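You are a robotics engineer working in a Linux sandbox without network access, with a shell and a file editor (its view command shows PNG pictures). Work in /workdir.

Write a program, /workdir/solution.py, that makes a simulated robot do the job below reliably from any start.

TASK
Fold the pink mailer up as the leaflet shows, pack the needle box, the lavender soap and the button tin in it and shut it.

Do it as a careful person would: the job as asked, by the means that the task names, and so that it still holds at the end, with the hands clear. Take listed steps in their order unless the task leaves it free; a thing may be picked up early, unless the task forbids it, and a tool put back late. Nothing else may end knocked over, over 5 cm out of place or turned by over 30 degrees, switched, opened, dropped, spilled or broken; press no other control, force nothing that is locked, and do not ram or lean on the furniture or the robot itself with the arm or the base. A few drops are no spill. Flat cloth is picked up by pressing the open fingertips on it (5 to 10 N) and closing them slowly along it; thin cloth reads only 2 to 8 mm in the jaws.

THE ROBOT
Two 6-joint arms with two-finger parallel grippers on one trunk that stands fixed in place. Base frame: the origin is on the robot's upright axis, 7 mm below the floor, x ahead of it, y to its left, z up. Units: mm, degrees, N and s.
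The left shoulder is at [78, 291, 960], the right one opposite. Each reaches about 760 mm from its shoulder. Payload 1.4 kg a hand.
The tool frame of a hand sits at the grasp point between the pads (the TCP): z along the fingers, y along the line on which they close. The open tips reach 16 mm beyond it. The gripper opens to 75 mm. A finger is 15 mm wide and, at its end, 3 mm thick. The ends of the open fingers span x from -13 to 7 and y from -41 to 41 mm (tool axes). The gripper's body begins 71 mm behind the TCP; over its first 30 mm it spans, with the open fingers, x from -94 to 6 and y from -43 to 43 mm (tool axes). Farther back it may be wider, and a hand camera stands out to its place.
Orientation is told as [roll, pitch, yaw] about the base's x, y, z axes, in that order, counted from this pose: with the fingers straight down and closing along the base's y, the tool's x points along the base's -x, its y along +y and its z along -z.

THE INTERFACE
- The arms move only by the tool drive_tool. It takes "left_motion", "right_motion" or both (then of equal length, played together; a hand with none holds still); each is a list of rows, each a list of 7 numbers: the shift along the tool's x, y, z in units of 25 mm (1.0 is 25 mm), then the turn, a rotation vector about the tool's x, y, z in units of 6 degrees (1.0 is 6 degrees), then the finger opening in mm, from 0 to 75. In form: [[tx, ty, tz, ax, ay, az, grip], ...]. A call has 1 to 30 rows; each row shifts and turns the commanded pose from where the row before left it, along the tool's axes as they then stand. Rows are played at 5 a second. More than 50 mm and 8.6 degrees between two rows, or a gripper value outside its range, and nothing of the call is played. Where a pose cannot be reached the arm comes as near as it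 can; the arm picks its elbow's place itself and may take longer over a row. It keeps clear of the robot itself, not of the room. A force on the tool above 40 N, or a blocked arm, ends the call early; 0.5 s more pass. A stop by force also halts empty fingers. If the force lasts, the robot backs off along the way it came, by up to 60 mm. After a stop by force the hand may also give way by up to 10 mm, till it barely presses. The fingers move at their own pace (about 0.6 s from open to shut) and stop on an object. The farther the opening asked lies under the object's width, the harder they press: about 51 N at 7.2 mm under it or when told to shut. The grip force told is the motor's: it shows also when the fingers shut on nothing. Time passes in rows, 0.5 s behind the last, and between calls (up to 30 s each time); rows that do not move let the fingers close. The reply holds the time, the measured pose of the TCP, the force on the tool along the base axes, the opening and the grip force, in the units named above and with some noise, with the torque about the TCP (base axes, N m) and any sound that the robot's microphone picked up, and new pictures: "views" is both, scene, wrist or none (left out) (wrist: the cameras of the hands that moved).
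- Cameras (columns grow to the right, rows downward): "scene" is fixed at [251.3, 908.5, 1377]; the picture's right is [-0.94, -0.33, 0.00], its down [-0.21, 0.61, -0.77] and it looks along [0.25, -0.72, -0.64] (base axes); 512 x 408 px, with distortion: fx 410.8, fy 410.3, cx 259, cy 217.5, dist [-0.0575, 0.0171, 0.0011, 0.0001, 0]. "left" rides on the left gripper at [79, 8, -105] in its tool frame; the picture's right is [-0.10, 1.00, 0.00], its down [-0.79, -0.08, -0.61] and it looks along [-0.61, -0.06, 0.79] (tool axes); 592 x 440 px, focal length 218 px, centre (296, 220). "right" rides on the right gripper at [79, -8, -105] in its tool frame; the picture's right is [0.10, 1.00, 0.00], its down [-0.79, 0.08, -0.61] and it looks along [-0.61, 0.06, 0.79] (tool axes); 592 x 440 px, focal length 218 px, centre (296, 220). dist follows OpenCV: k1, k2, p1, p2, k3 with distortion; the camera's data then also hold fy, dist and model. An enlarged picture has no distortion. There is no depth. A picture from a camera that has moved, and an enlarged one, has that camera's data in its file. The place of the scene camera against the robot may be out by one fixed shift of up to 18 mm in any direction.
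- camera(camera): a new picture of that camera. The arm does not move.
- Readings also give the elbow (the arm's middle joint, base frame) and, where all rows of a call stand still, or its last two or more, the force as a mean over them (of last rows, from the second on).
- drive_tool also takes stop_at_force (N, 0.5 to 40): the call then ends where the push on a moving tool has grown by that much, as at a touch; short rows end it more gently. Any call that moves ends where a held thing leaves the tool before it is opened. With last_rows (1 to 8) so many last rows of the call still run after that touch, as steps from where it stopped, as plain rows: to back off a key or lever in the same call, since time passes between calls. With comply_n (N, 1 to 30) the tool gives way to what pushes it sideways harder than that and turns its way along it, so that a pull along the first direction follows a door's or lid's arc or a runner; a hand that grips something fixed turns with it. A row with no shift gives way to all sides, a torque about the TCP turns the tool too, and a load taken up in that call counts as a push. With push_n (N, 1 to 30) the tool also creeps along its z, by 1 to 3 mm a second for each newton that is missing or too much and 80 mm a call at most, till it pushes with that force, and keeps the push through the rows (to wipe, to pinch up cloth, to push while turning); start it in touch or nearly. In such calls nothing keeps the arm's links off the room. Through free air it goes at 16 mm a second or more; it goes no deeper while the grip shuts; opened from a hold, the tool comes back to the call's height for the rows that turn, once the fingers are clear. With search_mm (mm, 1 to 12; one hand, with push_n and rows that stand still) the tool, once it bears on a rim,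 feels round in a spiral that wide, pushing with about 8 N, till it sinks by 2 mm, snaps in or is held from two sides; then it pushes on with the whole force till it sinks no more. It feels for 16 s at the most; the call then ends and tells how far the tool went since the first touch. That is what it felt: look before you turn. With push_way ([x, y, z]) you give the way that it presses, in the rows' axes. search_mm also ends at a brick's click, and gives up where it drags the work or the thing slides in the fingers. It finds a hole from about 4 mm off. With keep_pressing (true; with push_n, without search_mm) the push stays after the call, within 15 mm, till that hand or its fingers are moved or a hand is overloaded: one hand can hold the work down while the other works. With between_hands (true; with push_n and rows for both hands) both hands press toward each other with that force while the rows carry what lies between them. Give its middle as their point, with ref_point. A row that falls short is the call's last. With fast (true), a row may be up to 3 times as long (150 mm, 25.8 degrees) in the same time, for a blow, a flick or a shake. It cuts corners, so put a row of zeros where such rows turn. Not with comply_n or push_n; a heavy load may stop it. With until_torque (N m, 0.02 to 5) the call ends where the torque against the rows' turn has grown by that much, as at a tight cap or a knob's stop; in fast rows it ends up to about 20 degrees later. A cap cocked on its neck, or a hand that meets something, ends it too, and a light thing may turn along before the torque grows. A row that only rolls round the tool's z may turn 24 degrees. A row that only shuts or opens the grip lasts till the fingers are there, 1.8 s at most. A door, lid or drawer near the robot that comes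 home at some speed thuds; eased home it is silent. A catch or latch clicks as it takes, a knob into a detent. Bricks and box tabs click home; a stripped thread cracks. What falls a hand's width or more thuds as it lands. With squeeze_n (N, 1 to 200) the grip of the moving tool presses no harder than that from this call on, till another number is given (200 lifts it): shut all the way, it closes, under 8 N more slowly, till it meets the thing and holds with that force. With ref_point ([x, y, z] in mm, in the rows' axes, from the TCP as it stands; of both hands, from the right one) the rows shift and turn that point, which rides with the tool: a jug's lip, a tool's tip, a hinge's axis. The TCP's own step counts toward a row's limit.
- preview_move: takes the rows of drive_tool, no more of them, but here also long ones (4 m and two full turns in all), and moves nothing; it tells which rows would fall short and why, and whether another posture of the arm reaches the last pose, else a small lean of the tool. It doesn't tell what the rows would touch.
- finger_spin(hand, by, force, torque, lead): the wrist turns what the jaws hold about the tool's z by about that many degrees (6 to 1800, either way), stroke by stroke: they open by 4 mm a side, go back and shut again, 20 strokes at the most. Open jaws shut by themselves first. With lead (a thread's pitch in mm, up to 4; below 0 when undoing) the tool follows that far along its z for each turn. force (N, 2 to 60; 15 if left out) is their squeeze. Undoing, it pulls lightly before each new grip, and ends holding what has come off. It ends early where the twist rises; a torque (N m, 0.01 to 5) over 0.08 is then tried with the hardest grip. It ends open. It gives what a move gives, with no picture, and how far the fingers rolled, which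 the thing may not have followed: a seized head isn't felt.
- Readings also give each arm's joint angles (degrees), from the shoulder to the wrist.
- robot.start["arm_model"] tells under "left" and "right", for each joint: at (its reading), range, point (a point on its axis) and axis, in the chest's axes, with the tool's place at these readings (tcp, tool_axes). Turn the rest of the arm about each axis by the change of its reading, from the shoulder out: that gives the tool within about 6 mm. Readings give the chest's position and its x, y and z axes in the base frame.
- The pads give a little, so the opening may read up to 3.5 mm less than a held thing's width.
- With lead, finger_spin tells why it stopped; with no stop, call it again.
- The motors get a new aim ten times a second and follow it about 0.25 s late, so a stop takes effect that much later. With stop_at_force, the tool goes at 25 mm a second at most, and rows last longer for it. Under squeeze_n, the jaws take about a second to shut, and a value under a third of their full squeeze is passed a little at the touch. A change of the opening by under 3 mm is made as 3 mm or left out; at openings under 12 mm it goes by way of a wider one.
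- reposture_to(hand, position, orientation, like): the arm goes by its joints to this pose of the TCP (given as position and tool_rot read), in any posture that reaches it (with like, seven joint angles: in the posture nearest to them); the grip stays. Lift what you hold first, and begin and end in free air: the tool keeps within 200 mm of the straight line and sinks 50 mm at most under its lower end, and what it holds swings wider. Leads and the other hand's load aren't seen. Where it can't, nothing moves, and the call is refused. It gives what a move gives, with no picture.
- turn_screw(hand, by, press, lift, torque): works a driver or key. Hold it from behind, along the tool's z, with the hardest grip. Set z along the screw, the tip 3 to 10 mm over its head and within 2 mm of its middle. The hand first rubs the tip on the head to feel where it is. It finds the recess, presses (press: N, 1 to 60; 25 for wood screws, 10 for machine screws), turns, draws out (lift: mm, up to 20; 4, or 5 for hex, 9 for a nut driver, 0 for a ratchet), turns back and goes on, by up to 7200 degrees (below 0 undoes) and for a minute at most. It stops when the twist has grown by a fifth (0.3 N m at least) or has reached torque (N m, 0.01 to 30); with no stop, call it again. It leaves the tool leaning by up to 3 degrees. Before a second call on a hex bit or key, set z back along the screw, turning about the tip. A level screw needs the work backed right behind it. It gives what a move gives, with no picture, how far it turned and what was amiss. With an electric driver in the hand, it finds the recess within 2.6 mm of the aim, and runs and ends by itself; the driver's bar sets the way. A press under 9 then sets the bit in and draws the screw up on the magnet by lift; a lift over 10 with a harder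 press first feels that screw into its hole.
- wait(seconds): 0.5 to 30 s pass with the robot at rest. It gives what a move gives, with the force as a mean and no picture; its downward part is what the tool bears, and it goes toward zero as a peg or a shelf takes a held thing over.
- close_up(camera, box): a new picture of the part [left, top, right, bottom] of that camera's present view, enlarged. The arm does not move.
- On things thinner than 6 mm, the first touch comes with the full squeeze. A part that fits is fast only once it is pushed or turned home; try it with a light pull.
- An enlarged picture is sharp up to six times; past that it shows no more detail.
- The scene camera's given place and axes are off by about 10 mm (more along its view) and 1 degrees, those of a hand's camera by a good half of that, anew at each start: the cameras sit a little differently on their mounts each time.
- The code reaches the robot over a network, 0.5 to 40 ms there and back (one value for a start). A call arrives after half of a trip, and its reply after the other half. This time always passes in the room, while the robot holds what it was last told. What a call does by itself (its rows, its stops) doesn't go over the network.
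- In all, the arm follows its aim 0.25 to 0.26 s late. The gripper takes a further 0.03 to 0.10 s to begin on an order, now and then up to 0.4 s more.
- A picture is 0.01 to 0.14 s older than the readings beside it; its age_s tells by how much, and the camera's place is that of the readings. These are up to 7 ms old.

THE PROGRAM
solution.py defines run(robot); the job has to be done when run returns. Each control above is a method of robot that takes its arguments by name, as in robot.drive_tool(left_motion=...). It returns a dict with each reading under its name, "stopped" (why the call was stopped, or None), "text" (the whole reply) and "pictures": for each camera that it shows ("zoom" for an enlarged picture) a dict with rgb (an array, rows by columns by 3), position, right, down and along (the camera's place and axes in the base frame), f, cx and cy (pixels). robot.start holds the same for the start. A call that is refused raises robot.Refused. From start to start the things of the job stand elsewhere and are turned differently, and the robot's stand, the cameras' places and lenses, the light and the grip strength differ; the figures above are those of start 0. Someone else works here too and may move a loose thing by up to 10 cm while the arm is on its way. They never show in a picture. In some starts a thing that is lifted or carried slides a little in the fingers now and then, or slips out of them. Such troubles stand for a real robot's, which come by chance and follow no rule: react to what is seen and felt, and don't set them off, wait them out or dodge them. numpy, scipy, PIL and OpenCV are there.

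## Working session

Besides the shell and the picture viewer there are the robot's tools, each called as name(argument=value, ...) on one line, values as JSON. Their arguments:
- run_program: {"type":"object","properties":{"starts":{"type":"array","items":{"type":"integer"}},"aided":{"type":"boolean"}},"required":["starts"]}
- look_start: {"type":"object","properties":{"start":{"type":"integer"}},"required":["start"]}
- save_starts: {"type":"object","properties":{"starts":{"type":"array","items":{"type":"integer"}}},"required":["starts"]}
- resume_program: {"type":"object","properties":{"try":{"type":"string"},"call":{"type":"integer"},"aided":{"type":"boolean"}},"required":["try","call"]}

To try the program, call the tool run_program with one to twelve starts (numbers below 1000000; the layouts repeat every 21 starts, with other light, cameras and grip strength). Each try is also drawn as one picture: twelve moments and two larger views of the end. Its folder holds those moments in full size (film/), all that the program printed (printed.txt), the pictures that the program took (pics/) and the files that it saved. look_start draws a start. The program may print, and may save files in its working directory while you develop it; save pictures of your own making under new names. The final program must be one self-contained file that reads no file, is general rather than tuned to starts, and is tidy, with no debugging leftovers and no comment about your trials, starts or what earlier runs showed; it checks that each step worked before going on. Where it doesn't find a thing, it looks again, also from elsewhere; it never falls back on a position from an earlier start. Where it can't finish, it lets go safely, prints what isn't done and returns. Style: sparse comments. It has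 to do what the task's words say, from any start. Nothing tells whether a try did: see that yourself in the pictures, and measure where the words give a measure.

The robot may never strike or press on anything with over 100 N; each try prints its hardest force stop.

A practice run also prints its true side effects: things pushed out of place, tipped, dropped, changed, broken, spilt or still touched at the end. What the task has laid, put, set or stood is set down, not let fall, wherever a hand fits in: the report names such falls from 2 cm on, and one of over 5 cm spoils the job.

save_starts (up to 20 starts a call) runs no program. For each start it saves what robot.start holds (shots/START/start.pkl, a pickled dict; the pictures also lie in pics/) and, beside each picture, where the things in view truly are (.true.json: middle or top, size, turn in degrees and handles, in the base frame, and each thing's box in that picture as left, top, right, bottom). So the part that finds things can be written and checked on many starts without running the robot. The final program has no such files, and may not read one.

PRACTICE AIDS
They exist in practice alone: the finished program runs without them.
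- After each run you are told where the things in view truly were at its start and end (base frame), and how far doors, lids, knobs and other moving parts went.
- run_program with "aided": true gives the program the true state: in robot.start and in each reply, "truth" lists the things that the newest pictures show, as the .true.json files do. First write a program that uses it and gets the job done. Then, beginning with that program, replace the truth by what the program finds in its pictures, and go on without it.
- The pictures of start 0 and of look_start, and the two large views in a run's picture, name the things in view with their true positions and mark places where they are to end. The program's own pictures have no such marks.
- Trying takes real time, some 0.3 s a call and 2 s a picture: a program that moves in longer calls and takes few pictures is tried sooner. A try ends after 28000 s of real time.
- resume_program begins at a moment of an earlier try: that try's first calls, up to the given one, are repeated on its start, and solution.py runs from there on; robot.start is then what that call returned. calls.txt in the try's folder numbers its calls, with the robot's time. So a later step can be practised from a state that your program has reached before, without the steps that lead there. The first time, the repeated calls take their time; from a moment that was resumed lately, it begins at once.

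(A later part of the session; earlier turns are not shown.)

```bash
cd /workdir && python3 - <<'E'
import sys;sys.path.insert(0,'exp')
from ed import sub
s=open('src/55_strokes.py').read();a=s.index('def ridge_pins')
open('src/55_strokes.py','w').write(s[:a]+'''def on_edge(shape, side):
    """The wish for fingers that lie across a side's ridge with one of their edges."""
    def wish(tools):
        lean = np.degrees(np.arctan2(tools[..., 2] @ shape.way(-side, 0), -tools[..., 2, 2]))
        askew = beyond(abs(tools[..., 1] @ shape.way(1, 0)), 0.35, 0.1)
        return ((lean - np.where(tools[..., 2, 0] > 0, 38, 70)) / 7) ** 2 + edgewise(tools) + askew

    return wish


def on_flat(shape, side):
    """The wish for fingers that lie there with their flat: a wing glides past them, but pressed hard they stick."""
    way = shape.way(-side * sin(50), 0.15, -cos(50))
    return lambda tools: (angle_to(tools[..., 2], way) / 8) ** 2 + (tools[..., 2, 0] / 0.25) ** 2


def ridge_pins(shape, sides=(-1, 1), force=22, manner=on_edge):
    """Holds that lay the shut fingers on a finished side from outside."""
    return [dict(at=shape.at(s * 92, -22, HEIGHT + 2), push=-force * Z, shape=shape, wish=manner(shape, s), play=shape.way(s, 0),
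                 touch=[*side_panels(s), ('wing', s)]) for s in sides]


''')
sub('src/55_strokes.py','''    drawing = [point(shape, 0, 2.5 * unit(shapes[-1].centre - shapes[0].centre) - 6 * Z) for shape in shapes]
    return [point(shapes[0], 25, 0 * Z), point(shapes[0], 0, -6 * Z), *drawing,
            point(shapes[-1], 0, -5 * Z), point(shapes[-1], 25, 0 * Z)]''','''    load = pin['push']
    drawing = [point(shape, 0, load - 0.42 * load[2] * unit(shapes[-1].centre - shapes[0].centre)) for shape in shapes]
    return [point(shapes[0], 25, 0 * Z), point(shapes[0], 0, load), *drawing,
            point(shapes[-1], 0, 0.85 * load), point(shapes[-1], 25, 0 * Z)]''')
sub('src/60_work.py',"dict(at=mailer.at(0, v, 0), wish=lambda tools: (angle_to(tools[..., 2], -Z) / 7) ** 2) for v in (0, 35)]","dict(at=mailer.at(0, v, 0), push=-6 * Z, wish=lambda tools: (angle_to(tools[..., 2], -Z) / 7) ** 2) for v in (0, 35)]")
sub('src/60_work.py',"ridge_pins(mailer) if mailer.walled","ridge_pins(mailer, force=13) if mailer.walled")
sub('src/60_work.py','''            if push.any():
                if (arm.aim[0] - arm.tip) @ unit(push) > most_lag:
                    raise Trouble('the card does not give way')
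''','''            if np.linalg.norm(arm.aim[0] - arm.tip) > most_lag:
                raise Trouble('the card does not give way')
            if push.any():
''')
sub('src/70_job.py','path[1:-2], 13,','path[1:-2], 19,')
sub('src/70_job.py','''    return [[tucking(mailer, lid, tuck, 22), tucking(mailer, lid, tuck), *points,
             *[lowering(mailer, *values) for values in ((65, 14, 68), (78, 8, 75), (90, 8, 75))]]], ridge_pins(mailer)''','''    points += [lowering(mailer, *values) for values in ((65, 14, 68), (78, 8, 75), (90, 8, 75))]
    return [[tucking(mailer, lid, tuck, 22), tucking(mailer, lid, tuck), *points]], ridge_pins(mailer, force=15, manner=on_flat)''')
import glob,re,numpy as np
print(sorted(round(max(np.linalg.norm([list(map(float,x)) for x in re.findall(r' g\d\.\d\d \w \S+ e (\S+?),(\S+?),(\S+) ',L.split('>> tuck_in')[1])][:10],axis=1))) for d in glob.glob('runs/12[035]_*') if '>> tuck_in' in (L:=open(d+'/log.txt').read())))
E
sed -i 's/way(5\*s/way(3*s/' exp/cur.py; ./build.sh exp/cur.py; awk 'length>130' solution.py | grep -v DEBUG | head -5 | cut -c1-80
```

```text
[5, 5, 5, 5, 5, 5, 5, 5, 6, 6, 6, 6, 6, 6, 7, 7, 7, 8, 8, 8, 9, 9, 9, 9, 9, 10, 10, 10, 11, 12, 13, 17, 20, 30]
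    for _a,_b in(('front ear','front ear'),('back ear','back ear'),('lid wing','
                if abs(p-old.setdefault(n,p)).max()>3.5: old[n]=p;out+=f" {n.spl
            if n in s.T and s.T[n]['n']>=s.moved and abs(s.T[n]['now']-old.get(n
    pickle.dump(dict(arms=[dict(a.__dict__) for a in rig.arms],scene=rig.scene_m
    pickle.dump([{**{k:x for k,x in v.__dict__.items() if k not in('rig','tones'
```

resume_program(try="125_start93", call=571, aided=true)

```text
start 93: the program ran to its end; ended at 1697 s after 139 calls; force stops 0; side effects: none; picture: runs/136_start93/film.png
truly, at the start (base frame, mm): pink mailer middle [438.0, -28.0, 736.0], turned -31.0 degrees; needle box middle [362.0, -337.0, 750.0], turned 101.0 degrees; pink mailer inside top [440.0, -24.0, 737.0], turned -31.0 degrees; lavender soap middle [268.0, -349.0, 751.0], turned 92.0 degrees; button tin middle [456.0, -325.0, 751.0], turned 97.0 degrees; pink mailer left front ear middle [287.0, -43.0, 736.0], turned to -0.0 degrees (shut 90.0, open 0.0); pink mailer left wall top middle [288.0, 63.0, 736.0], turned to 0.0 degrees (shut 90.0, open 0.0); pink mailer left outer wall middle [322.0, 43.0, 736.0], turned to -0.0 degrees (shut 90.0, open 0.0); pink mailer left inner wall middle [255.0, 84.0, 736.0], turned to 0.0 degrees (shut 90.0, open 0.0); pink mailer left back ear middle [383.0, 113.0, 736.0], turned to 0.0 degrees (shut 90.0, open 0.0); pink mailer front wall middle [389.0, -107.0, 736.0], turned to 0.0 degrees (shut 90.0, open 0.0); narrow cream board middle [362.0, -337.0, 738.0], turned 97.0 degrees; pink mailer back wall middle [486.0, 52.0, 736.0], turned to -0.0 degrees (shut 90.0, open 0.0); pink mailer left lid wing middle [436.0, 189.0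, 736.0], turned to 0.0 degrees (shut 90.0, open 0.0); pink mailer right front ear middle [493.0, -168.0, 736.0], turned to -0.0 degrees (shut 90.0, open 0.0); pink mailer lid middle [534.0, 130.0, 736.0], turned to -0.0 degrees (shut 90.0, open 0.0)
truly, at the end (base frame, mm): pink mailer middle [420.0, -13.0, 736.0], turned -67.0 degrees; needle box middle [411.0, 16.0, 745.0], turned -156.0 degrees; pink mailer inside top [424.0, -11.0, 737.0], turned -67.0 degrees; lavender soap middle [440.0, -38.0, 746.0], turned -160.0 degrees; button tin middle [432.0, -10.0, 763.0], turned -150.0 degrees; pink mailer tuck flap middle [440.0, -4.0, 934.0], turned to 59.4 degrees (shut 90.0, open 0.0); pink mailer right lid wing middle [478.0, -83.0, 862.0], turned to 90.2 degrees (shut 90.0, open 0.0); pink mailer left lid wing middle [410.0, 78.0, 862.0], turned to 87.5 degrees (shut 90.0, open 0.0); pink mailer right wall top middle [458.0, -100.0, 809.0], turned to 91.6 degrees (shut 90.0, open 0.0); pink mailer lid middle [469.0, 8.0, 864.0], turned to 1.4 degrees (shut 90.0, open 0.0); pink mailer left wall top middle [383.0, 75.0, 809.0], turned to 91.5 degrees (shut 90.0, open 0.0); pink mailer right front ear middle [429.0, -113.0, 771.0], turned to 89.5 degrees (shut 90.0, open 0.0); pink mailer right inner wall middle [456.0, -97.0, 773.0], turned to 87.8 degrees (shut 90.0, open 0.0); pink mailer right outer wall middle [459.0, -103.0, 773.0], turned to 89.6 degrees (shut 90.0, open 0.0); pink mailer front wall middle [368.0, -35.0, 772.0], turned to 89.4 degrees (shut 90.0, open 0.0); pink mailer left outer wall middle [382.0, 78.0, 773.0], turned to 89.6 degrees (shut 90.0, open 0.0)
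truly, parts that move: pink mailer left front ear turns from 90 (shut) to 0 (open) degrees: -0 at the start, -0 to 90 on the way, 89.5 at the end; pink mailer left wall top turns from 90 (shut) to 0 (open) degrees: 0 at the start, 0 to 94.7 on the way, 91.5 at the end; pink mailer left outer wall turns from 90 (shut) to 0 (open) degrees: -0 at the start, -0 to 90.3 on the way, 89.6 at the end; pink mailer left inner wall turns from 90 (shut) to 0 (open) degrees: 0 at the start, 0 to 88.7 on the way, 87.9 at the end; pink mailer left back ear turns from 90 (shut) to 0 (open) degrees: 0 at the start, 0 to 90 on the way, 89.5 at the end; pink mailer front wall turns from 90 (shut) to 0 (open) degrees: 0 at the start, 0 to 89.5 on the way, 89.4 at the end; pink mailer back wall turns from 90 (shut) to 0 (open) degrees: -0 at the start, -0 to 91 on the way, 90.9 at the end; pink mailer left lid wing turns from 90 (shut) to 0 (open) degrees: 0 at the start, 0 to 161.8 on the way, 87.5 at the end
                                                                                    ~~~~~~~~~~^^^^^^^^^^^^^^^^^^^^^^^^^^^^^^^^^^
TypeError: run.<locals>.<lambda>() got an unexpected keyword argument 'force'
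```

```bash
cd /workdir && sed -n '/raise_lid/,$p' runs/136_start93/log.txt
```

```text
>> raise_lid plan 31 left plan 10 left sunk5 == 700 lid=1
   shift [390.  24. -68.] 27 left
== 710 
>> tuck_in Traceback (most recent call last):
  File "solution.py", line 2527, in run
    try: f(robot);print('DONE')
         ~^^^^^^^
  File "solution.py", line 2576, in run
    if t:=next(H.to_do(),None): print('>>',t[0].__name__,end=' ');H.attempt(*t)
                                                                  ~~~~~~~~~^^^^
  File "solution.py", line 1922, in attempt
    return step(*arguments)
  File "solution.py", line 2551, in g
    try: f(H,*a)
         ~^^^^^^
  File "solution.py", line 2293, in tuck_in
    arm, path = self.prepare(lid_tucking, SQUARE, HARD)
                ~~~~~~~~~~~~^^^^^^^^^^^^^^^^^^^^^^^^^^^
  File "solution.py", line 1768, in prepare
    return self.begin(self.arrange(recipe, usual, easy))
                      ~~~~~~~~~~~~^^^^^^^^^^^^^^^^^^^^^
  File "solution.py", line 1756, in arrange
    plan = self.plan(*recipe(self.mailer))
                      ~~~~~~^^^^^^^^^^^^^
  File "solution.py", line 2383, in lid_tucking
    return [[tucking(mailer, lid, tuck, 22), tucking(mailer, lid, tuck), *points]], ridge_pins(mailer, force=15, manner=on_flat)
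                                                                                    ~~~~~~~~~~^^^^^^^^^^^^^^^^^^^^^^^^^^^^^^^^^^
TypeError: run.<locals>.<lambda>() got an unexpected keyword argument 'force'
```

```bash
cd /workdir && python3 - <<'E'
import sys,re;sys.path.insert(0,'exp')
from ed import sub
def fn(path,name):
    s=open(path).read();a=s.index(f'def {name}(');return s[a:s.index('\n\n\n',a)]
for f,n in ('55_strokes.py','dragging'),('60_work.py','drags'): sub('src/'+f,fn('src/'+f,n),fn('bak/129/'+f,n))
sub('src/60_work.py',"self.slide(goal, *drags(mailer, goal), *prods(mailer) if mailer.walled else ())","self.slide(goal, *prods(mailer) if mailer.walled else drags(mailer, goal))")
sub('src/60_work.py',"beyond(-poses[..., 0], -330, 8)","beyond(-poses[..., 0], -330, 4)")
sub('src/60_work.py',"if np.linalg.norm(arm.aim[0] - arm.tip) > most_lag:\n                raise Trouble('the card does not give way')","if arm.tip[2] - arm.aim[0][2] > most_lag:\n                raise Trouble('the card does not go down')")
sub('src/70_job.py','path[1:-2], 19,','path[1:-2], 13,')
import glob,numpy as np
print(sorted(max([int(x[2]) for x in re.findall(r' g\d\.\d\d \w \S+ e (\S+?),(\S+?),(\S+) ',L.split('>> tuck_in')[1])][:10]) for d in glob.glob('runs/12[035]_*') if '>> tuck_in' in (L:=open(d+'/log.txt').read())))
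for d in glob.glob('runs/12[035]_*'):
    if '>> tuck_in' in (L:=open(d+'/log.txt').read()):
        e=re.findall(r' g\d\.\d\d \w \S+ e (\S+) ',L.split('>> tuck_in')[1])[:12]
        if max(np.linalg.norm(eval(x)) for x in e)>15: print(d,*e)
E
./build.sh exp/full.py; OMP_NUM_THREADS=1 timeout 560 python3 exp/walk.py 14 7 16 9 2>&1 | tail -8 | cut -c1-250
```

```text
[0, 0, 1, 1, 1, 2, 2, 2, 2, 2, 2, 2, 2, 2, 2, 3, 3, 3, 3, 4, 4, 4, 4, 4, 4, 4, 4, 4, 4, 5, 6, 6, 6, 7]
runs/123_start47 2,-1,-0 -1,-0,-3 -1,-2,-2 -2,-4,-0 -2,-5,2 -2,-5,6 -3,-8,-2 -3,-8,-3 -3,-6,-5 -7,-25,-16 -9,-15,-8 -8,-13,-2
runs/120_start31 -2,0,1 -2,-2,-2 -2,-2,-5 -2,-7,-3 -1,-6,2 -1,-5,7 -0,-7,4 0,-6,-0 1,-2,-5 -2,-9,-18 -3,-8,-12 -4,-5,-2
runs/123_start44 -3,1,2 -1,1,-2 -2,-0,-0 -2,-3,1 -3,-6,1 -2,-7,4 -2,-10,-6 -2,-9,-8 -3,-5,-8 -3,-9,-14 -5,-5,-6 -4,-4,-1
7 1467s cpu 55 shifts 10
14 1613s cpu 83 shifts 18 fold_earb1=37
16 1362s cpu 55 shifts 7
9 1270s cpu 33 shifts 4
```

```bash
cd /workdir && mkdir -p bak/137 && cp src/*.py bak/137/ && ./build.sh exp/full.py
```

```text
(no output)
```

run_program(starts=[126,128,129,131,132,133,135,136,140,141,144,146], aided=true)

```text
start 126: the program ran to its end; ended at 1854 s after 824 calls; force stops 0; side effects: none; picture: runs/137_start126/film.png
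truly, at the start (base frame, mm): pink mailer middle [424.0, 273.0, 734.0], turned -23.0 degrees; needle box middle [448.0, -164.0, 748.0], turned -107.0 degrees; pink mailer inside top [425.0, 276.0, 735.0], turned -23.0 degrees; lavender soap middle [536.0, -198.0, 749.0], turned -116.0 degrees; button tin middle [359.0, -130.0, 749.0], turned -111.0 degrees; pink mailer left front ear middle [278.0, 235.0, 734.0], turned to -0.0 degrees (shut 90.0, open 0.0); pink mailer front wall middle [388.0, 187.0, 734.0], turned to 0.0 degrees (shut 90.0, open 0.0); pink mailer left outer wall middle [299.0, 325.0, 734.0], turned to -0.0 degrees (shut 90.0, open 0.0); pink mailer left wall top middle [263.0, 341.0, 734.0], turned to 0.0 degrees (shut 90.0, open 0.0); pink mailer right front ear middle [499.0, 142.0, 734.0], turned to -0.0 degrees (shut 90.0, open 0.0); pink mailer left inner wall middle [227.0, 356.0, 734.0], turned to 0.0 degrees (shut 90.0, open 0.0); pink mailer left back ear middle [349.0, 404.0, 734.0], turned to 0.0 degrees (shut 90.0, open 0.0); pink mailer back wall middle [460.0, 359.0, 734.0], turned to -0.0 degrees (shut 90.0, open 0.0); pink mailer right outer wall middle [548.0, 220.0, 734.0], turned to -0.0 degrees (shut 90.0, open 0.0); pink mailer right wall top middle [585.0, 205.0, 734.0], turned to 0.0 degrees (shut 90.0, open 0.0); narrow cream board middle [448.0, -164.0, 736.0], turned -111.0 degrees
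truly, at the end (base frame, mm): pink mailer middle [448.0, 44.0, 734.0], turned -64.0 degrees; pink mailer left wall top middle [406.0, 130.0, 807.0], turned to 86.3 degrees (shut 90.0, open 0.0); pink mailer left outer wall middle [405.0, 133.0, 770.0], turned to 89.6 degrees (shut 90.0, open 0.0); pink mailer left lid wing middle [412.0, 123.0, 777.0], turned to 89.3 degrees (shut 90.0, open 0.0); narrow cream board middle [448.0, -164.0, 736.0], turned -111.0 degrees; pink mailer lid middle [448.0, 44.0, 804.0], turned to 91.5 degrees (shut 90.0, open 0.0); pink mailer back wall middle [498.0, 68.0, 770.0], turned to 90.9 degrees (shut 90.0, open 0.0)
truly, parts that move: pink mailer left front ear turns from 90 (shut) to 0 (open) degrees: -0 at the start, -31.8 to 144.6 on the way, 89.5 at the end; pink mailer front wall turns from 90 (shut) to 0 (open) degrees: 0 at the start, 0 to 148.3 on the way, 89.4 at the end; pink mailer left outer wall turns from 90 (shut) to 0 (open) degrees: -0 at the start, -0.1 to 90.4 on the way, 89.6 at the end; pink mailer left wall top turns from 90 (shut) to 0 (open) degrees: 0 at the start, -1.6 to 88.8 on the way, 86.3 at the end; pink mailer right front ear turns from 90 (shut) to 0 (open) degrees: -0 at the start, -31.8 to 145.1 on the way, 89.5 at the end; pink mailer left inner wall turns from 90 (shut) to 0 (open) degrees: 0 at the start, -0.4 to 133.1 on the way, 93.2 at the end; pink mailer left back ear turns from 90 (shut) to 0 (open) degrees: 0 at the start, -26.2 to 140.1 on the way, 89.5 at the end; pink mailer back wall turns from 90 (shut) to 0 (open) degrees: -0 at the start, -1.2 to 146.3 on the way, 90.9 at the end
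The mailer is folded, packed and shut.
DONE

start 128: the program ran to its end; ended at 2176 s after 899 calls; force stops 0; side effects: none; picture: runs/137_start128/film.png
truly, at the start (base frame, mm): pink mailer middle [360.0, 378.0, 732.0], turned -66.0 degrees; needle box middle [606.0, 18.0, 746.0], turned -10.0 degrees; pink mailer inside top [364.0, 379.0, 733.0], turned -66.0 degrees; lavender soap middle [628.0, 110.0, 747.0], turned -19.0 degrees; button tin middle [583.0, -74.0, 747.0], turned -14.0 degrees; pink mailer right front ear middle [326.0, 230.0, 732.0], turned to -0.0 degrees (shut 90.0, open 0.0); pink mailer front wall middle [276.0, 339.0, 732.0], turned to 0.0 degrees (shut 90.0, open 0.0); pink mailer right outer wall middle [416.0, 255.0, 732.0], turned to -0.0 degrees (shut 90.0, open 0.0); pink mailer right wall top middle [432.0, 218.0, 732.0], turned to 0.0 degrees (shut 90.0, open 0.0); pink mailer right inner wall middle [448.0, 183.0, 732.0], turned to 0.0 degrees (shut 90.0, open 0.0); pink mailer right back ear middle [493.0, 306.0, 732.0], turned to 0.0 degrees (shut 90.0, open 0.0); pink mailer left front ear middle [227.0, 449.0, 732.0], turned to -0.0 degrees (shut 90.0, open 0.0); pink mailer back wall middle [445.0, 416.0, 732.0], turned to -0.0 degrees (shut 90.0, open 0.0); pink mailer left outer wall middle [305.0, 501.0, 732.0], turned to -0.0 degrees (shut 90.0, open 0.0); pink mailer left wall top middle [288.0, 537.0, 732.0], turned to 0.0 degrees (shut 90.0, open 0.0); pink mailer left back ear middle [394.0, 525.0, 732.0], turned to 0.0 degrees (shut 90.0, open 0.0)
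truly, at the end (base frame, mm): pink mailer right wall top middle [431.0, -114.0, 805.0], turned to 87.7 degrees (shut 90.0, open 0.0); pink mailer right front ear middle [400.0, -122.0, 767.0], turned to 89.5 degrees (shut 90.0, open 0.0); pink mailer right outer wall middle [432.0, -117.0, 769.0], turned to 89.6 degrees (shut 90.0, open 0.0); pink mailer left wall top middle [382.0, 70.0, 805.0], turned to 88.9 degrees (shut 90.0, open 0.0); pink mailer right inner wall middle [430.0, -110.0, 769.0], turned to 91.7 degrees (shut 90.0, open 0.0); pink mailer right lid wing middle [431.0, -106.0, 775.0], turned to 89.2 degrees (shut 90.0, open 0.0); pink mailer left outer wall middle [381.0, 73.0, 769.0], turned to 89.6 degrees (shut 90.0, open 0.0); pink mailer left inner wall middle [383.0, 66.0, 769.0], turned to 90.5 degrees (shut 90.0, open 0.0); pink mailer left lid wing middle [386.0, 63.0, 775.0], turned to 90.2 degrees (shut 90.0, open 0.0); pink mailer left front ear middle [351.0, 62.0, 767.0], turned to 89.5 degrees (shut 90.0, open 0.0)
truly, parts that move: pink mailer right front ear turns from 90 (shut) to 0 (open) degrees: -0 at the start, -71.5 to 144.4 on the way, 89.5 at the end; pink mailer front wall turns from 90 (shut) to 0 (open) degrees: 0 at the start, 0 to 159.4 on the way, 89.3 at the end; pink mailer right outer wall turns from 90 (shut) to 0 (open) degrees: -0 at the start, -0 to 90.4 on the way, 89.6 at the end; pink mailer right wall top turns from 90 (shut) to 0 (open) degrees: 0 at the start, -0.1 to 90.4 on the way, 87.7 at the end; pink mailer right inner wall turns from 90 (shut) to 0 (open) degrees: 0 at the start, -0.1 to 130.4 on the way, 91.7 at the end; pink mailer right back ear turns from 90 (shut) to 0 (open) degrees: 0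 at the start, -18.3 to 147.3 on the way, 89.5 at the end; pink mailer left front ear turns from 90 (shut) to 0 (open) degrees: -0 at the start, -71.5 to 144.6 on the way, 89.5 at the end; pink mailer back wall turns from 90 (shut) to 0 (open) degrees: -0 at the start, -0.9 to 143.4 on the way, 91 at the end
The mailer is folded, packed and shut.
DONE

start 129: the program ran to its end; ended at 1952 s after 849 calls; force stops 2, the hardest at 40 N; side effects: none; picture: runs/137_start129/film.png
truly, at the start (base frame, mm): pink mailer middle [438.0, 219.0, 737.0], turned -35.0 degrees; needle box middle [556.0, -175.0, 752.0], turned -98.0 degrees; pink mailer inside top [440.0, 222.0, 739.0], turned -35.0 degrees; lavender soap middle [649.0, -195.0, 752.0], turned -107.0 degrees; button tin middle [464.0, -155.0, 752.0], turned -102.0 degrees; pink mailer left front ear middle [287.0, 212.0, 737.0], turned to -0.0 degrees (shut 90.0, open 0.0); pink mailer front wall middle [385.0, 143.0, 737.0], turned to 0.0 degrees (shut 90.0, open 0.0); narrow cream board middle [556.0, -175.0, 740.0], turned -102.0 degrees; pink mailer left outer wall middle [327.0, 296.0, 737.0], turned to -0.0 degrees (shut 90.0, open 0.0); pink mailer left wall top middle [294.0, 318.0, 737.0], turned to 0.0 degrees (shut 90.0, open 0.0); pink mailer right front ear middle [485.0, 75.0, 737.0], turned to -0.0 degrees (shut 90.0, open 0.0); pink mailer left inner wall middle [262.0, 341.0, 737.0], turned to 0.0 degrees (shut 90.0, open 0.0); pink mailer left back ear middle [391.0, 363.0, 737.0], turned to 0.0 degrees (shut 90.0, open 0.0); pink mailer back wall middle [491.0, 295.0, 737.0], turned to -0.0 degrees (shut 90.0, open 0.0); pink mailer right outer wall middle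 [549.0, 142.0, 737.0], turned to -0.0 degrees (shut 90.0, open 0.0); pink mailer right wall top middle [582.0, 119.0, 737.0], turned to 0.0 degrees (shut 90.0, open 0.0)
truly, at the end (base frame, mm): pink mailer middle [410.0, 129.0, 737.0], turned -69.0 degrees; pink mailer left wall top middle [377.0, 218.0, 810.0], turned to 87.9 degrees (shut 90.0, open 0.0); pink mailer left outer wall middle [375.0, 221.0, 774.0], turned to 89.6 degrees (shut 90.0, open 0.0); pink mailer left lid wing middle [382.0, 210.0, 781.0], turned to 91.1 degrees (shut 90.0, open 0.0); pink mailer lid middle [411.0, 129.0, 808.0], turned to 91.4 degrees (shut 90.0, open 0.0); pink mailer back wall middle [463.0, 149.0, 774.0], turned to 91.0 degrees (shut 90.0, open 0.0); pink mailer tuck flap middle [360.0, 110.0, 773.0], turned to 88.3 degrees (shut 90.0, open 0.0); pink mailer front wall middle [357.0, 109.0, 773.0], turned to 89.3 degrees (shut 90.0, open 0.0); narrow cream board middle [557.0, -175.0, 740.0], turned -102.0 degrees; pink mailer right wall top middle [444.0, 40.0, 810.0], turned to 91.8 degrees (shut 90.0, open 0.0)
truly, parts that move: pink mailer left front ear turns from 90 (shut) to 0 (open) degrees: -0 at the start, -53.9 to 144.3 on the way, 89.5 at the end; pink mailer front wall turns from 90 (shut) to 0 (open) degrees: 0 at the start, 0 to 154.1 on the way, 89.3 at the end; pink mailer left outer wall turns from 90 (shut) to 0 (open) degrees: -0 at the start, -0 to 90.3 on the way, 89.6 at the end; pink mailer left wall top turns from 90 (shut) to 0 (open) degrees: 0 at the start, -0.8 to 91.1 on the way, 87.9 at the end; pink mailer right front ear turns from 90 (shut) to 0 (open) degrees: -0 at the start, -52.9 to 144.1 on the way, 89.5 at the end; pink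 mailer left inner wall turns from 90 (shut) to 0 (open) degrees: 0 at the start, 0 to 131 on the way, 91.6 at the end; pink mailer left back ear turns from 90 (shut) to 0 (open) degrees: 0 at the start, -24.3 to 143.2 on the way, 89.5 at the end; pink mailer back wall turns from 90 (shut) to 0 (open) degrees: -0 at the start, -1.3 to 145.6 on the way, 91 at the end
The mailer is folded, packed and shut.
DONE

start 131: the program ran to its end; ended at 1932 s after 844 calls; force stops 1, the hardest at 40 N; side effects: none; picture: runs/137_start131/film.png
truly, at the start (base frame, mm): pink mailer middle [447.0, 288.0, 733.0], turned -128.0 degrees; needle box middle [536.0, -220.0, 748.0], turned -111.0 degrees; pink mailer inside top [450.0, 286.0, 735.0], turned -128.0 degrees; lavender soap middle [622.0, -261.0, 748.0], turned -120.0 degrees; button tin middle [450.0, -180.0, 748.0], turned -115.0 degrees; pink mailer right outer wall middle [364.0, 182.0, 733.0], turned to -0.0 degrees (shut 90.0, open 0.0); pink mailer right wall top middle [339.0, 151.0, 733.0], turned to 0.0 degrees (shut 90.0, open 0.0); pink mailer right inner wall middle [315.0, 120.0, 733.0], turned to 0.0 degrees (shut 90.0, open 0.0); pink mailer right back ear middle [445.0, 137.0, 733.0], turned to 0.0 degrees (shut 90.0, open 0.0); pink mailer right front ear middle [301.0, 250.0, 733.0], turned to -0.0 degrees (shut 90.0, open 0.0); pink mailer back wall middle [520.0, 231.0, 733.0], turned to -0.0 degrees (shut 90.0, open 0.0); pink mailer front wall middle [374.0, 345.0, 733.0], turned to 0.0 degrees (shut 90.0, open 0.0); pink mailer right lid wing middle [521.0, 85.0, 733.0], turned to 0.0 degrees (shut 90.0, open 0.0); pink mailer lid middle [592.0, 174.0, 733.0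], turned to -0.0 degrees (shut 90.0, open 0.0); pink mailer left back ear middle [594.0, 326.0, 733.0], turned to 0.0 degrees (shut 90.0, open 0.0); pink mailer left outer wall middle [531.0, 394.0, 733.0], turned to -0.0 degrees (shut 90.0, open 0.0)
truly, at the end (base frame, mm): pink mailer middle [442.0, 33.0, 733.0], turned -86.0 degrees; pink mailer left wall top middle [435.0, 128.0, 806.0], turned to 89.1 degrees (shut 90.0, open 0.0); pink mailer left outer wall middle [435.0, 131.0, 770.0], turned to 89.6 degrees (shut 90.0, open 0.0); pink mailer left lid wing middle [437.0, 120.0, 777.0], turned to 90.2 degrees (shut 90.0, open 0.0); narrow cream board middle [536.0, -220.0, 736.0], turned -115.0 degrees; pink mailer right wall top middle [449.0, -62.0, 806.0], turned to 88.7 degrees (shut 90.0, open 0.0); pink mailer lid middle [442.0, 33.0, 804.0], turned to 91.4 degrees (shut 90.0, open 0.0); pink mailer right outer wall middle [449.0, -66.0, 770.0], turned to 89.6 degrees (shut 90.0, open 0.0); pink mailer front wall middle [385.0, 29.0, 770.0], turned to 89.3 degrees (shut 90.0, open 0.0); pink mailer tuck flap middle [388.0, 29.0, 769.0], turned to 88.2 degrees (shut 90.0, open 0.0)
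truly, parts that move: pink mailer right outer wall turns from 90 (shut) to 0 (open) degrees: -0 at the start, -2.8 to 91.6 on the way, 89.6 at the end; pink mailer right wall top turns from 90 (shut) to 0 (open) degrees: 0 at the start, -0.3 to 91.1 on the way, 88.7 at the end; pink mailer right inner wall turns from 90 (shut) to 0 (open) degrees: 0 at the start, 0 to 128.7 on the way, 90.7 at the end; pink mailer right back ear turns from 90 (shut) to 0 (open) degrees: 0 at the start, -13.6 to 146.5 on the way, 89.5 at the end; pink mailer right front ear turns from 90 (shut) to 0 (open) degrees: -0 at the start, -66.1 to 144.5 on the way, 89.5 at the end; pink mailer back wall turns from 90 (shut) to 0 (open) degrees: -0 at the start, -1.1 to 141.8 on the way, 91 at the end; pink mailer front wall turns from 90 (shut) to 0 (open) degrees: 0 at the start, 0 to 157.8 on the way, 89.3 at the end; pink mailer right lid wing turns from 90 (shut) to 0 (open) degrees: 0 at the start, 0 to 164.1 on the way, 89.2 at the end
The mailer is folded, packed and shut.
DONE

start 132: the program ran to its end; ended at 2071 s after 872 calls; force stops 0; side effects: none; picture: runs/137_start132/film.png
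truly, at the start (base frame, mm): pink mailer middle [423.0, 362.0, 749.0], turned -53.0 degrees; needle box middle [594.0, -40.0, 764.0], turned -168.0 degrees; pink mailer inside top [426.0, 364.0, 751.0], turned -53.0 degrees; lavender soap middle [608.0, -134.0, 764.0], turned -177.0 degrees; button tin middle [580.0, 54.0, 764.0], turned -172.0 degrees; pink mailer front wall middle [349.0, 306.0, 749.0], turned to 0.0 degrees (shut 90.0, open 0.0); pink mailer left front ear middle [277.0, 402.0, 749.0], turned to -0.0 degrees (shut 90.0, open 0.0); pink mailer right front ear middle [422.0, 211.0, 749.0], turned to -0.0 degrees (shut 90.0, open 0.0); pink mailer left outer wall middle [341.0, 469.0, 749.0], turned to -0.0 degrees (shut 90.0, open 0.0); pink mailer right outer wall middle [504.0, 254.0, 749.0], turned to -0.0 degrees (shut 90.0, open 0.0); pink mailer back wall middle [497.0, 418.0, 749.0], turned to -0.0 degrees (shut 90.0, open 0.0); pink mailer left wall top middle [317.0, 501.0, 749.0], turned to 0.0 degrees (shut 90.0, open 0.0); pink mailer right wall top middle [528.0, 222.0, 749.0], turned to 0.0 degrees (shut 90.0, open 0.0); pink mailer left back ear middle [423.0, 513.0, 749.0], turned to 0.0 degrees (shut 90.0, open 0.0); pink mailer right back ear middle [568.0, 321.0, 749.0], turned to 0.0 degrees (shut 90.0, open 0.0); pink mailer left inner wall middle [293.0, 532.0, 749.0], turned to 0.0 degrees (shut 90.0, open 0.0)
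truly, at the end (base frame, mm): pink mailer middle [406.0, -19.0, 749.0], turned -74.0 degrees; pink mailer right wall top middle [432.0, -110.0, 822.0], turned to 88.6 degrees (shut 90.0, open 0.0); pink mailer right front ear middle [402.0, -119.0, 785.0], turned to 89.5 degrees (shut 90.0, open 0.0); pink mailer right outer wall middle [433.0, -114.0, 786.0], turned to 89.6 degrees (shut 90.0, open 0.0); pink mailer right inner wall middle [431.0, -107.0, 786.0], turned to 90.8 degrees (shut 90.0, open 0.0); pink mailer right lid wing middle [431.0, -99.0, 793.0], turned to 97.3 degrees (shut 90.0, open 0.0); pink mailer left wall top middle [380.0, 73.0, 822.0], turned to 88.3 degrees (shut 90.0, open 0.0); pink mailer left outer wall middle [379.0, 76.0, 786.0], turned to 89.6 degrees (shut 90.0, open 0.0); pink mailer left inner wall middle [381.0, 69.0, 786.0], turned to 91.1 degrees (shut 90.0, open 0.0); pink mailer left lid wing middle [384.0, 65.0, 793.0], turned to 91.4 degrees (shut 90.0, open 0.0); pink mailer front wall middle [351.0, -35.0, 785.0], turned to 89.3 degrees (shut 90.0, open 0.0); pink mailer tuck flap middle [354.0, -34.0, 785.0], turned to 88.2 degrees (shut 90.0, open 0.0); pink mailer lid middle [406.0, -19.0, 820.0], turned to 91.4 degrees (shut 90.0, open 0.0)
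truly, parts that move: pink mailer front wall turns from 90 (shut) to 0 (open) degrees: 0 at the start, 0 to 151.4 on the way, 89.3 at the end; pink mailer left front ear turns from 90 (shut) to 0 (open) degrees: -0 at the start, -44.1 to 145.1 on the way, 89.5 at the end; pink mailer right front ear turns from 90 (shut) to 0 (open) degrees: -0 at the start, -44.1 to 145.1 on the way, 89.5 at the end; pink mailer left outer wall turns from 90 (shut) to 0 (open) degrees: -0 at the start, -0.8 to 90.3 on the way, 89.6 at the end; pink mailer right outer wall turns from 90 (shut) to 0 (open) degrees: -0 at the start, -0 to 90.7 on the way, 89.6 at the end; pink mailer back wall turns from 90 (shut) to 0 (open) degrees: -0 at the start, -1.3 to 142.1 on the way, 91 at the end; pink mailer left wall top turns from 90 (shut) to 0 (open) degrees: 0 at the start, -1.4 to 90.9 on the way, 88.3 at the end; pink mailer right wall top turns from 90 (shut) to 0 (open) degrees: 0 at the start, -1.8 to 91.6 on the way, 88.6 at the end
The mailer is folded, packed and shut.
DONE

start 133: the program ran to its end; ended at 2065 s after 887 calls; force stops 0; side effects: none; picture: runs/137_start133/film.png
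truly, at the start (base frame, mm): pink mailer middle [356.0, 199.0, 738.0], turned -69.0 degrees; needle box middle [564.0, -96.0, 753.0], turned -50.0 degrees; pink mailer inside top [360.0, 201.0, 740.0], turned -69.0 degrees; lavender soap middle [641.0, -39.0, 753.0], turned -59.0 degrees; button tin middle [488.0, -152.0, 753.0], turned -54.0 degrees; pink mailer front wall middle [269.0, 166.0, 738.0], turned to 0.0 degrees (shut 90.0, open 0.0); pink mailer left outer wall middle [307.0, 325.0, 738.0], turned to -0.0 degrees (shut 90.0, open 0.0); pink mailer left front ear middle [227.0, 278.0, 738.0], turned to -0.0 degrees (shut 90.0, open 0.0); pink mailer back wall middle [443.0, 233.0, 738.0], turned to -0.0 degrees (shut 90.0, open 0.0); pink mailer left wall top middle [293.0, 362.0, 738.0], turned to 0.0 degrees (shut 90.0, open 0.0); pink mailer left back ear middle [398.0, 344.0, 738.0], turned to 0.0 degrees (shut 90.0, open 0.0); pink mailer left inner wall middle [279.0, 399.0, 738.0], turned to 0.0 degrees (shut 90.0, open 0.0); pink mailer right outer wall middle [404.0, 73.0, 738.0], turned to -0.0 degrees (shut 90.0, open 0.0); pink mailer right front ear middle [313.0, 54.0, 738.0], turned to -0.0 degrees (shut 90.0, open 0.0); pink mailer right back ear middle [484.0, 120.0, 738.0], turned to 0.0 degrees (shut 90.0, open 0.0); pink mailer lid middle [528.0, 265.0, 738.0], turned to -0.0 degrees (shut 90.0, open 0.0)
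truly, at the end (base frame, mm): pink mailer middle [421.0, 55.0, 738.0], turned -80.0 degrees; pink mailer left wall top middle [405.0, 148.0, 811.0], turned to 91.3 degrees (shut 90.0, open 0.0); pink mailer left outer wall middle [404.0, 152.0, 775.0], turned to 89.6 degrees (shut 90.0, open 0.0); pink mailer left lid wing middle [408.0, 140.0, 782.0], turned to 92.1 degrees (shut 90.0, open 0.0); pink mailer lid middle [421.0, 55.0, 809.0], turned to 91.4 degrees (shut 90.0, open 0.0); pink mailer front wall middle [365.0, 45.0, 774.0], turned to 89.4 degrees (shut 90.0, open 0.0); pink mailer tuck flap middle [368.0, 45.0, 774.0], turned to 88.2 degrees (shut 90.0, open 0.0); pink mailer back wall middle [476.0, 64.0, 775.0], turned to 91.0 degrees (shut 90.0, open 0.0); pink mailer right wall top middle [437.0, -39.0, 811.0], turned to 88.7 degrees (shut 90.0, open 0.0)
truly, parts that move: pink mailer front wall turns from 90 (shut) to 0 (open) degrees: 0 at the start, 0 to 150.2 on the way, 89.4 at the end; pink mailer left outer wall turns from 90 (shut) to 0 (open) degrees: -0 at the start, -0 to 90.3 on the way, 89.6 at the end; pink mailer left front ear turns from 90 (shut) to 0 (open) degrees: -0 at the start, -40.4 to 144.8 on the way, 89.5 at the end; pink mailer back wall turns from 90 (shut) to 0 (open) degrees: -0 at the start, -0.9 to 142.5 on the way, 91 at the end; pink mailer left wall top turns from 90 (shut) to 0 (open) degrees: 0 at the start, -1.8 to 94.4 on the way, 91.3 at the end; pink mailer left back ear turns from 90 (shut) to 0 (open) degrees: 0 at the start, -16.1 to 143.2 on the way, 89.6 at the end; pink mailer left inner wall turns from 90 (shut) to 0 (open) degrees: 0 at the start, -0.1 to 132 on the way, 88.1 at the end; pink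 mailer right outer wall turns from 90 (shut) to 0 (open) degrees: -0 at the start, -1.8 to 92.6 on the way, 89.6 at the end
The mailer is folded, packed and shut.
DONE

start 135: the program ran to its end; ended at 1758 s after 773 calls; force stops 0; side effects: none; picture: runs/137_start135/film.png
truly, at the start (base frame, mm): pink mailer middle [438.0, -28.0, 749.0], turned -31.0 degrees; needle box middle [362.0, -337.0, 763.0], turned 101.0 degrees; pink mailer inside top [440.0, -24.0, 750.0], turned -31.0 degrees; lavender soap middle [268.0, -349.0, 764.0], turned 92.0 degrees; button tin middle [456.0, -325.0, 764.0], turned 97.0 degrees; pink mailer left front ear middle [287.0, -43.0, 749.0], turned to -0.0 degrees (shut 90.0, open 0.0); pink mailer left wall top middle [288.0, 63.0, 749.0], turned to 0.0 degrees (shut 90.0, open 0.0); pink mailer left outer wall middle [322.0, 43.0, 749.0], turned to -0.0 degrees (shut 90.0, open 0.0); pink mailer left inner wall middle [255.0, 84.0, 749.0], turned to 0.0 degrees (shut 90.0, open 0.0); narrow cream board middle [362.0, -337.0, 751.0], turned 97.0 degrees; pink mailer front wall middle [389.0, -107.0, 749.0], turned to 0.0 degrees (shut 90.0, open 0.0); pink mailer left back ear middle [383.0, 113.0, 749.0], turned to 0.0 degrees (shut 90.0, open 0.0); pink mailer back wall middle [486.0, 52.0, 749.0], turned to -0.0 degrees (shut 90.0, open 0.0); pink mailer left lid wing middle [436.0, 189.0, 749.0], turned to 0.0 degrees (shut 90.0, open 0.0); pink mailer right front ear middle [493.0, -168.0, 749.0], turned to -0.0 degrees (shut 90.0, open 0.0); pink mailer lid middle [534.0, 130.0, 749.0], turned to -0.0 degrees (shut 90.0, open 0.0)
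truly, at the end (base frame, mm): pink mailer middle [420.0, -20.0, 749.0], turned -68.0 degrees; narrow cream board middle [362.0, -338.0, 751.0], turned 97.0 degrees; pink mailer right wall top middle [456.0, -108.0, 822.0], turned to 89.2 degrees (shut 90.0, open 0.0); pink mailer right front ear middle [427.0, -120.0, 784.0], turned to 89.5 degrees (shut 90.0, open 0.0); pink mailer right outer wall middle [457.0, -111.0, 785.0], turned to 89.6 degrees (shut 90.0, open 0.0); pink mailer right inner wall middle [454.0, -105.0, 786.0], turned to 90.2 degrees (shut 90.0, open 0.0); pink mailer left wall top middle [385.0, 68.0, 822.0], turned to 88.0 degrees (shut 90.0, open 0.0); pink mailer left outer wall middle [383.0, 71.0, 785.0], turned to 89.6 degrees (shut 90.0, open 0.0); pink mailer left lid wing middle [390.0, 60.0, 792.0], turned to 93.6 degrees (shut 90.0, open 0.0); pink mailer front wall middle [367.0, -41.0, 785.0], turned to 89.3 degrees (shut 90.0, open 0.0); pink mailer tuck flap middle [370.0, -40.0, 784.0], turned to 88.3 degrees (shut 90.0, open 0.0); pink mailer lid middle [420.0, -20.0, 819.0], turned to 91.4 degrees (shut 90.0, open 0.0)
truly, parts that move: pink mailer left front ear turns from 90 (shut) to 0 (open) degrees: -0 at the start, -65.7 to 144.6 on the way, 89.5 at the end; pink mailer left wall top turns from 90 (shut) to 0 (open) degrees: 0 at the start, -0.4 to 90.8 on the way, 88 at the end; pink mailer left outer wall turns from 90 (shut) to 0 (open) degrees: -0 at the start, -0.1 to 90.3 on the way, 89.6 at the end; pink mailer left inner wall turns from 90 (shut) to 0 (open) degrees: 0 at the start, 0 to 128.7 on the way, 91.5 at the end; pink mailer front wall turns from 90 (shut) to 0 (open) degrees: 0 at the start, 0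 to 157.6 on the way, 89.3 at the end; pink mailer left back ear turns from 90 (shut) to 0 (open) degrees: 0 at the start, -27.9 to 142.7 on the way, 89.5 at the end; pink mailer back wall turns from 90 (shut) to 0 (open) degrees: -0 at the start, -0.9 to 147 on the way, 91 at the end; pink mailer left lid wing turns from 90 (shut) to 0 (open) degrees: 0 at the start, -0.2 to 159.4 on the way, 93.6 at the end
The mailer is folded, packed and shut.
DONE

start 136: the program ran to its end; ended at 2009 s after 911 calls; force stops 0; side effects: none; picture: runs/137_start136/film.png
truly, at the start (base frame, mm): pink mailer middle [462.0, 71.0, 738.0], turned -97.0 degrees; needle box middle [512.0, -295.0, 753.0], turned -106.0 degrees; pink mailer inside top [465.0, 70.0, 740.0], turned -97.0 degrees; lavender soap middle [601.0, -326.0, 753.0], turned -115.0 degrees; button tin middle [422.0, -263.0, 753.0], turned -110.0 degrees; pink mailer right front ear middle [355.0, -37.0, 738.0], turned to -0.0 degrees (shut 90.0, open 0.0); pink mailer front wall middle [370.0, 83.0, 738.0], turned to 0.0 degrees (shut 90.0, open 0.0); pink mailer right inner wall middle [434.0, -142.0, 738.0], turned to 0.0 degrees (shut 90.0, open 0.0); narrow cream board middle [512.0, -295.0, 741.0], turned -110.0 degrees; pink mailer right outer wall middle [444.0, -63.0, 738.0], turned to -0.0 degrees (shut 90.0, open 0.0); pink mailer right wall top middle [439.0, -103.0, 738.0], turned to 0.0 degrees (shut 90.0, open 0.0); pink mailer left front ear middle [386.0, 202.0, 738.0], turned to -0.0 degrees (shut 90.0, open 0.0); pink mailer left outer wall middle [479.0, 204.0, 738.0], turned to -0.0 degrees (shut 90.0, open 0.0); pink mailer right back ear middle [537.0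, -60.0, 738.0], turned to 0.0 degrees (shut 90.0, open 0.0); pink mailer back wall middle [554.0, 59.0, 738.0], turned to -0.0 degrees (shut 90.0, open 0.0); pink mailer left wall top middle [484.0, 244.0, 738.0], turned to 0.0 degrees (shut 90.0, open 0.0)
truly, at the end (base frame, mm): pink mailer middle [423.0, -22.0, 738.0], turned -73.0 degrees; narrow cream board middle [512.0, -295.0, 741.0], turned -110.0 degrees; pink mailer right wall top middle [450.0, -114.0, 811.0], turned to 90.2 degrees (shut 90.0, open 0.0); pink mailer right front ear middle [420.0, -123.0, 774.0], turned to 89.5 degrees (shut 90.0, open 0.0); pink mailer right outer wall middle [451.0, -117.0, 775.0], turned to 89.6 degrees (shut 90.0, open 0.0); pink mailer right inner wall middle [449.0, -110.0, 775.0], turned to 89.2 degrees (shut 90.0, open 0.0); pink mailer right lid wing middle [450.0, -105.0, 782.0], turned to 89.2 degrees (shut 90.0, open 0.0); pink mailer left wall top middle [395.0, 69.0, 812.0], turned to 87.7 degrees (shut 90.0, open 0.0); pink mailer left outer wall middle [394.0, 72.0, 775.0], turned to 89.6 degrees (shut 90.0, open 0.0); pink mailer left lid wing middle [400.0, 61.0, 782.0], turned to 92.2 degrees (shut 90.0, open 0.0); pink mailer front wall middle [368.0, -39.0, 775.0], turned to 89.3 degrees (shut 90.0, open 0.0); pink mailer tuck flap middle [371.0, -38.0, 774.0], turned to 88.2 degrees (shut 90.0, open 0.0)
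truly, parts that move: pink mailer right front ear turns from 90 (shut) to 0 (open) degrees: -0 at the start, -37.6 to 144.7 on the way, 89.5 at the end; pink mailer front wall turns from 90 (shut) to 0 (open) degrees: 0 at the start, 0 to 149.8 on the way, 89.3 at the end; pink mailer right inner wall turns from 90 (shut) to 0 (open) degrees: 0 at the start, 0 to 130.2 on the way, 89.2 at the end; pink mailer right outer wall turns from 90 (shut) to 0 (open) degrees: -0 at the start, -0.5 to 92.5 on the way, 89.6 at the end; pink mailer right wall top turns from 90 (shut) to 0 (open) degrees: 0 at the start, -0.3 to 93.6 on the way, 90.2 at the end; pink mailer left front ear turns from 90 (shut) to 0 (open) degrees: -0 at the start, -37.6 to 144.9 on the way, 89.5 at the end; pink mailer left outer wall turns from 90 (shut) to 0 (open) degrees: -0 at the start, -0.1 to 90.3 on the way, 89.6 at the end; pink mailer right back ear turns from 90 (shut) to 0 (open) degrees: 0 at the start, -21.7 to 145.4 on the way, 89.5 at the end
The mailer is folded, packed and shut.
DONE

start 140: the program ran to its end; ended at 2168 s after 882 calls; force stops 0; side effects: swap board was pushed out of place; picture: runs/137_start140/film.png
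truly, at the start (base frame, mm): pink mailer middle [331.0, 326.0, 735.0], turned -72.0 degrees; needle box middle [515.0, -26.0, 750.0], turned -94.0 degrees; pink mailer inside top [334.0, 328.0, 737.0], turned -72.0 degrees; lavender soap middle [609.0, -39.0, 750.0], turned -103.0 degrees; button tin middle [421.0, -12.0, 750.0], turned -98.0 degrees; pink mailer front wall middle [242.0, 298.0, 735.0], turned to 0.0 degrees (shut 90.0, open 0.0); pink mailer right front ear middle [281.0, 184.0, 735.0], turned to -0.0 degrees (shut 90.0, open 0.0); pink mailer right outer wall middle [373.0, 198.0, 735.0], turned to -0.0 degrees (shut 90.0, open 0.0); pink mailer left front ear middle [206.0, 412.0, 735.0], turned to -0.0 degrees (shut 90.0, open 0.0); pink mailer back wall middle [419.0, 355.0, 735.0], turned to -0.0 degrees (shut 90.0, open 0.0); pink mailer right wall top middle [385.0, 160.0, 735.0], turned to 0.0 degrees (shut 90.0, open 0.0); pink mailer left outer wall middle [289.0, 455.0, 735.0], turned to -0.0 degrees (shut 90.0, open 0.0); pink mailer right back ear middle [455.0, 241.0, 735.0], turned to 0.0 degrees (shut 90.0, open 0.0); pink mailer right inner wall middle [397.0, 123.0, 735.0], turned to 0.0 degrees (shut 90.0, open 0.0); pink mailer left wall top middle [276.0, 493.0, 735.0], turned to 0.0 degrees (shut 90.0, open 0.0); pink mailer left back ear middle [380.0, 469.0, 735.0], turned to 0.0 degrees (shut 90.0, open 0.0)
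truly, at the end (base frame, mm): pink mailer middle [399.0, 240.0, 735.0], turned -69.0 degrees; needle box middle [389.0, 268.0, 745.0], turned -158.0 degrees; pink mailer inside top [403.0, 241.0, 737.0], turned -69.0 degrees; lavender soap middle [611.0, -64.0, 750.0], turned -81.0 degrees; button tin middle [427.0, -111.0, 750.0], turned -76.0 degrees; pink mailer left lid wing middle [442.0, 378.0, 853.0], turned to 0.9 degrees (shut 90.0, open 0.0); pink mailer left wall top middle [366.0, 329.0, 808.0], turned to 90.4 degrees (shut 90.0, open 0.0); pink mailer tuck flap middle [531.0, 289.0, 925.0], turned to 1.0 degrees (shut 90.0, open 0.0); pink mailer left outer wall middle [365.0, 332.0, 772.0], turned to 89.6 degrees (shut 90.0, open 0.0); pink mailer left inner wall middle [367.0, 325.0, 772.0], turned to 89.1 degrees (shut 90.0, open 0.0); pink mailer left back ear middle [395.0, 340.0, 771.0], turned to 89.5 degrees (shut 90.0, open 0.0); pink mailer lid middle [483.0, 271.0, 853.0], turned to -35.0 degrees (shut 90.0, open 0.0); pink mailer back wall middle [453.0, 260.0, 772.0], turned to 89.3 degrees (shut 90.0, open 0.0); pink mailer front wall middle [346.0, 219.0, 772.0], turned to 89.4 degrees (shut 90.0, open 0.0); pink mailer right wall top middle [433.0, 151.0, 808.0], turned to 93.7 degrees (shut 90.0, open 0.0); pink mailer right lid wing middle [523.0, 164.0, 853.0], turned to 1.0 degrees (shut 90.0, open 0.0)
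truly, parts that move: pink mailer front wall turns from 90 (shut) to 0 (open) degrees: 0 at the start, 0 to 148.9 on the way, 89.4 at the end; pink mailer right front ear turns from 90 (shut) to 0 (open) degrees: -0 at the start, -31.4 to 144.9 on the way, 89.5 at the end; pink mailer right outer wall turns from 90 (shut) to 0 (open) degrees: -0 at the start, -6.3 to 92.7 on the way, 89.6 at the end; pink mailer left front ear turns from 90 (shut) to 0 (open) degrees: -0 at the start, -34.9 to 144.4 on the way, 89.5 at the end; pink mailer back wall turns from 90 (shut) to 0 (open) degrees: -0 at the start, -0.1 to 144.5 on the way, 89.3 at the end; pink mailer right wall top turns from 90 (shut) to 0 (open) degrees: 0 at the start, -0.7 to 94.9 on the way, 93.7 at the end; pink mailer left outer wall turns from 90 (shut) to 0 (open) degrees: -0 at the start, -0.1 to 90.3 on the way, 89.6 at the end; pink mailer right back ear turns from 90 (shut) to 0 (open) degrees: 0 at the start, -21.3 to 146.8 on the way, 89.5 at the end
Stopped: pack keeps failing. Not done: packing the lavender soap, packing the button tin, shutting the mailer
DONE

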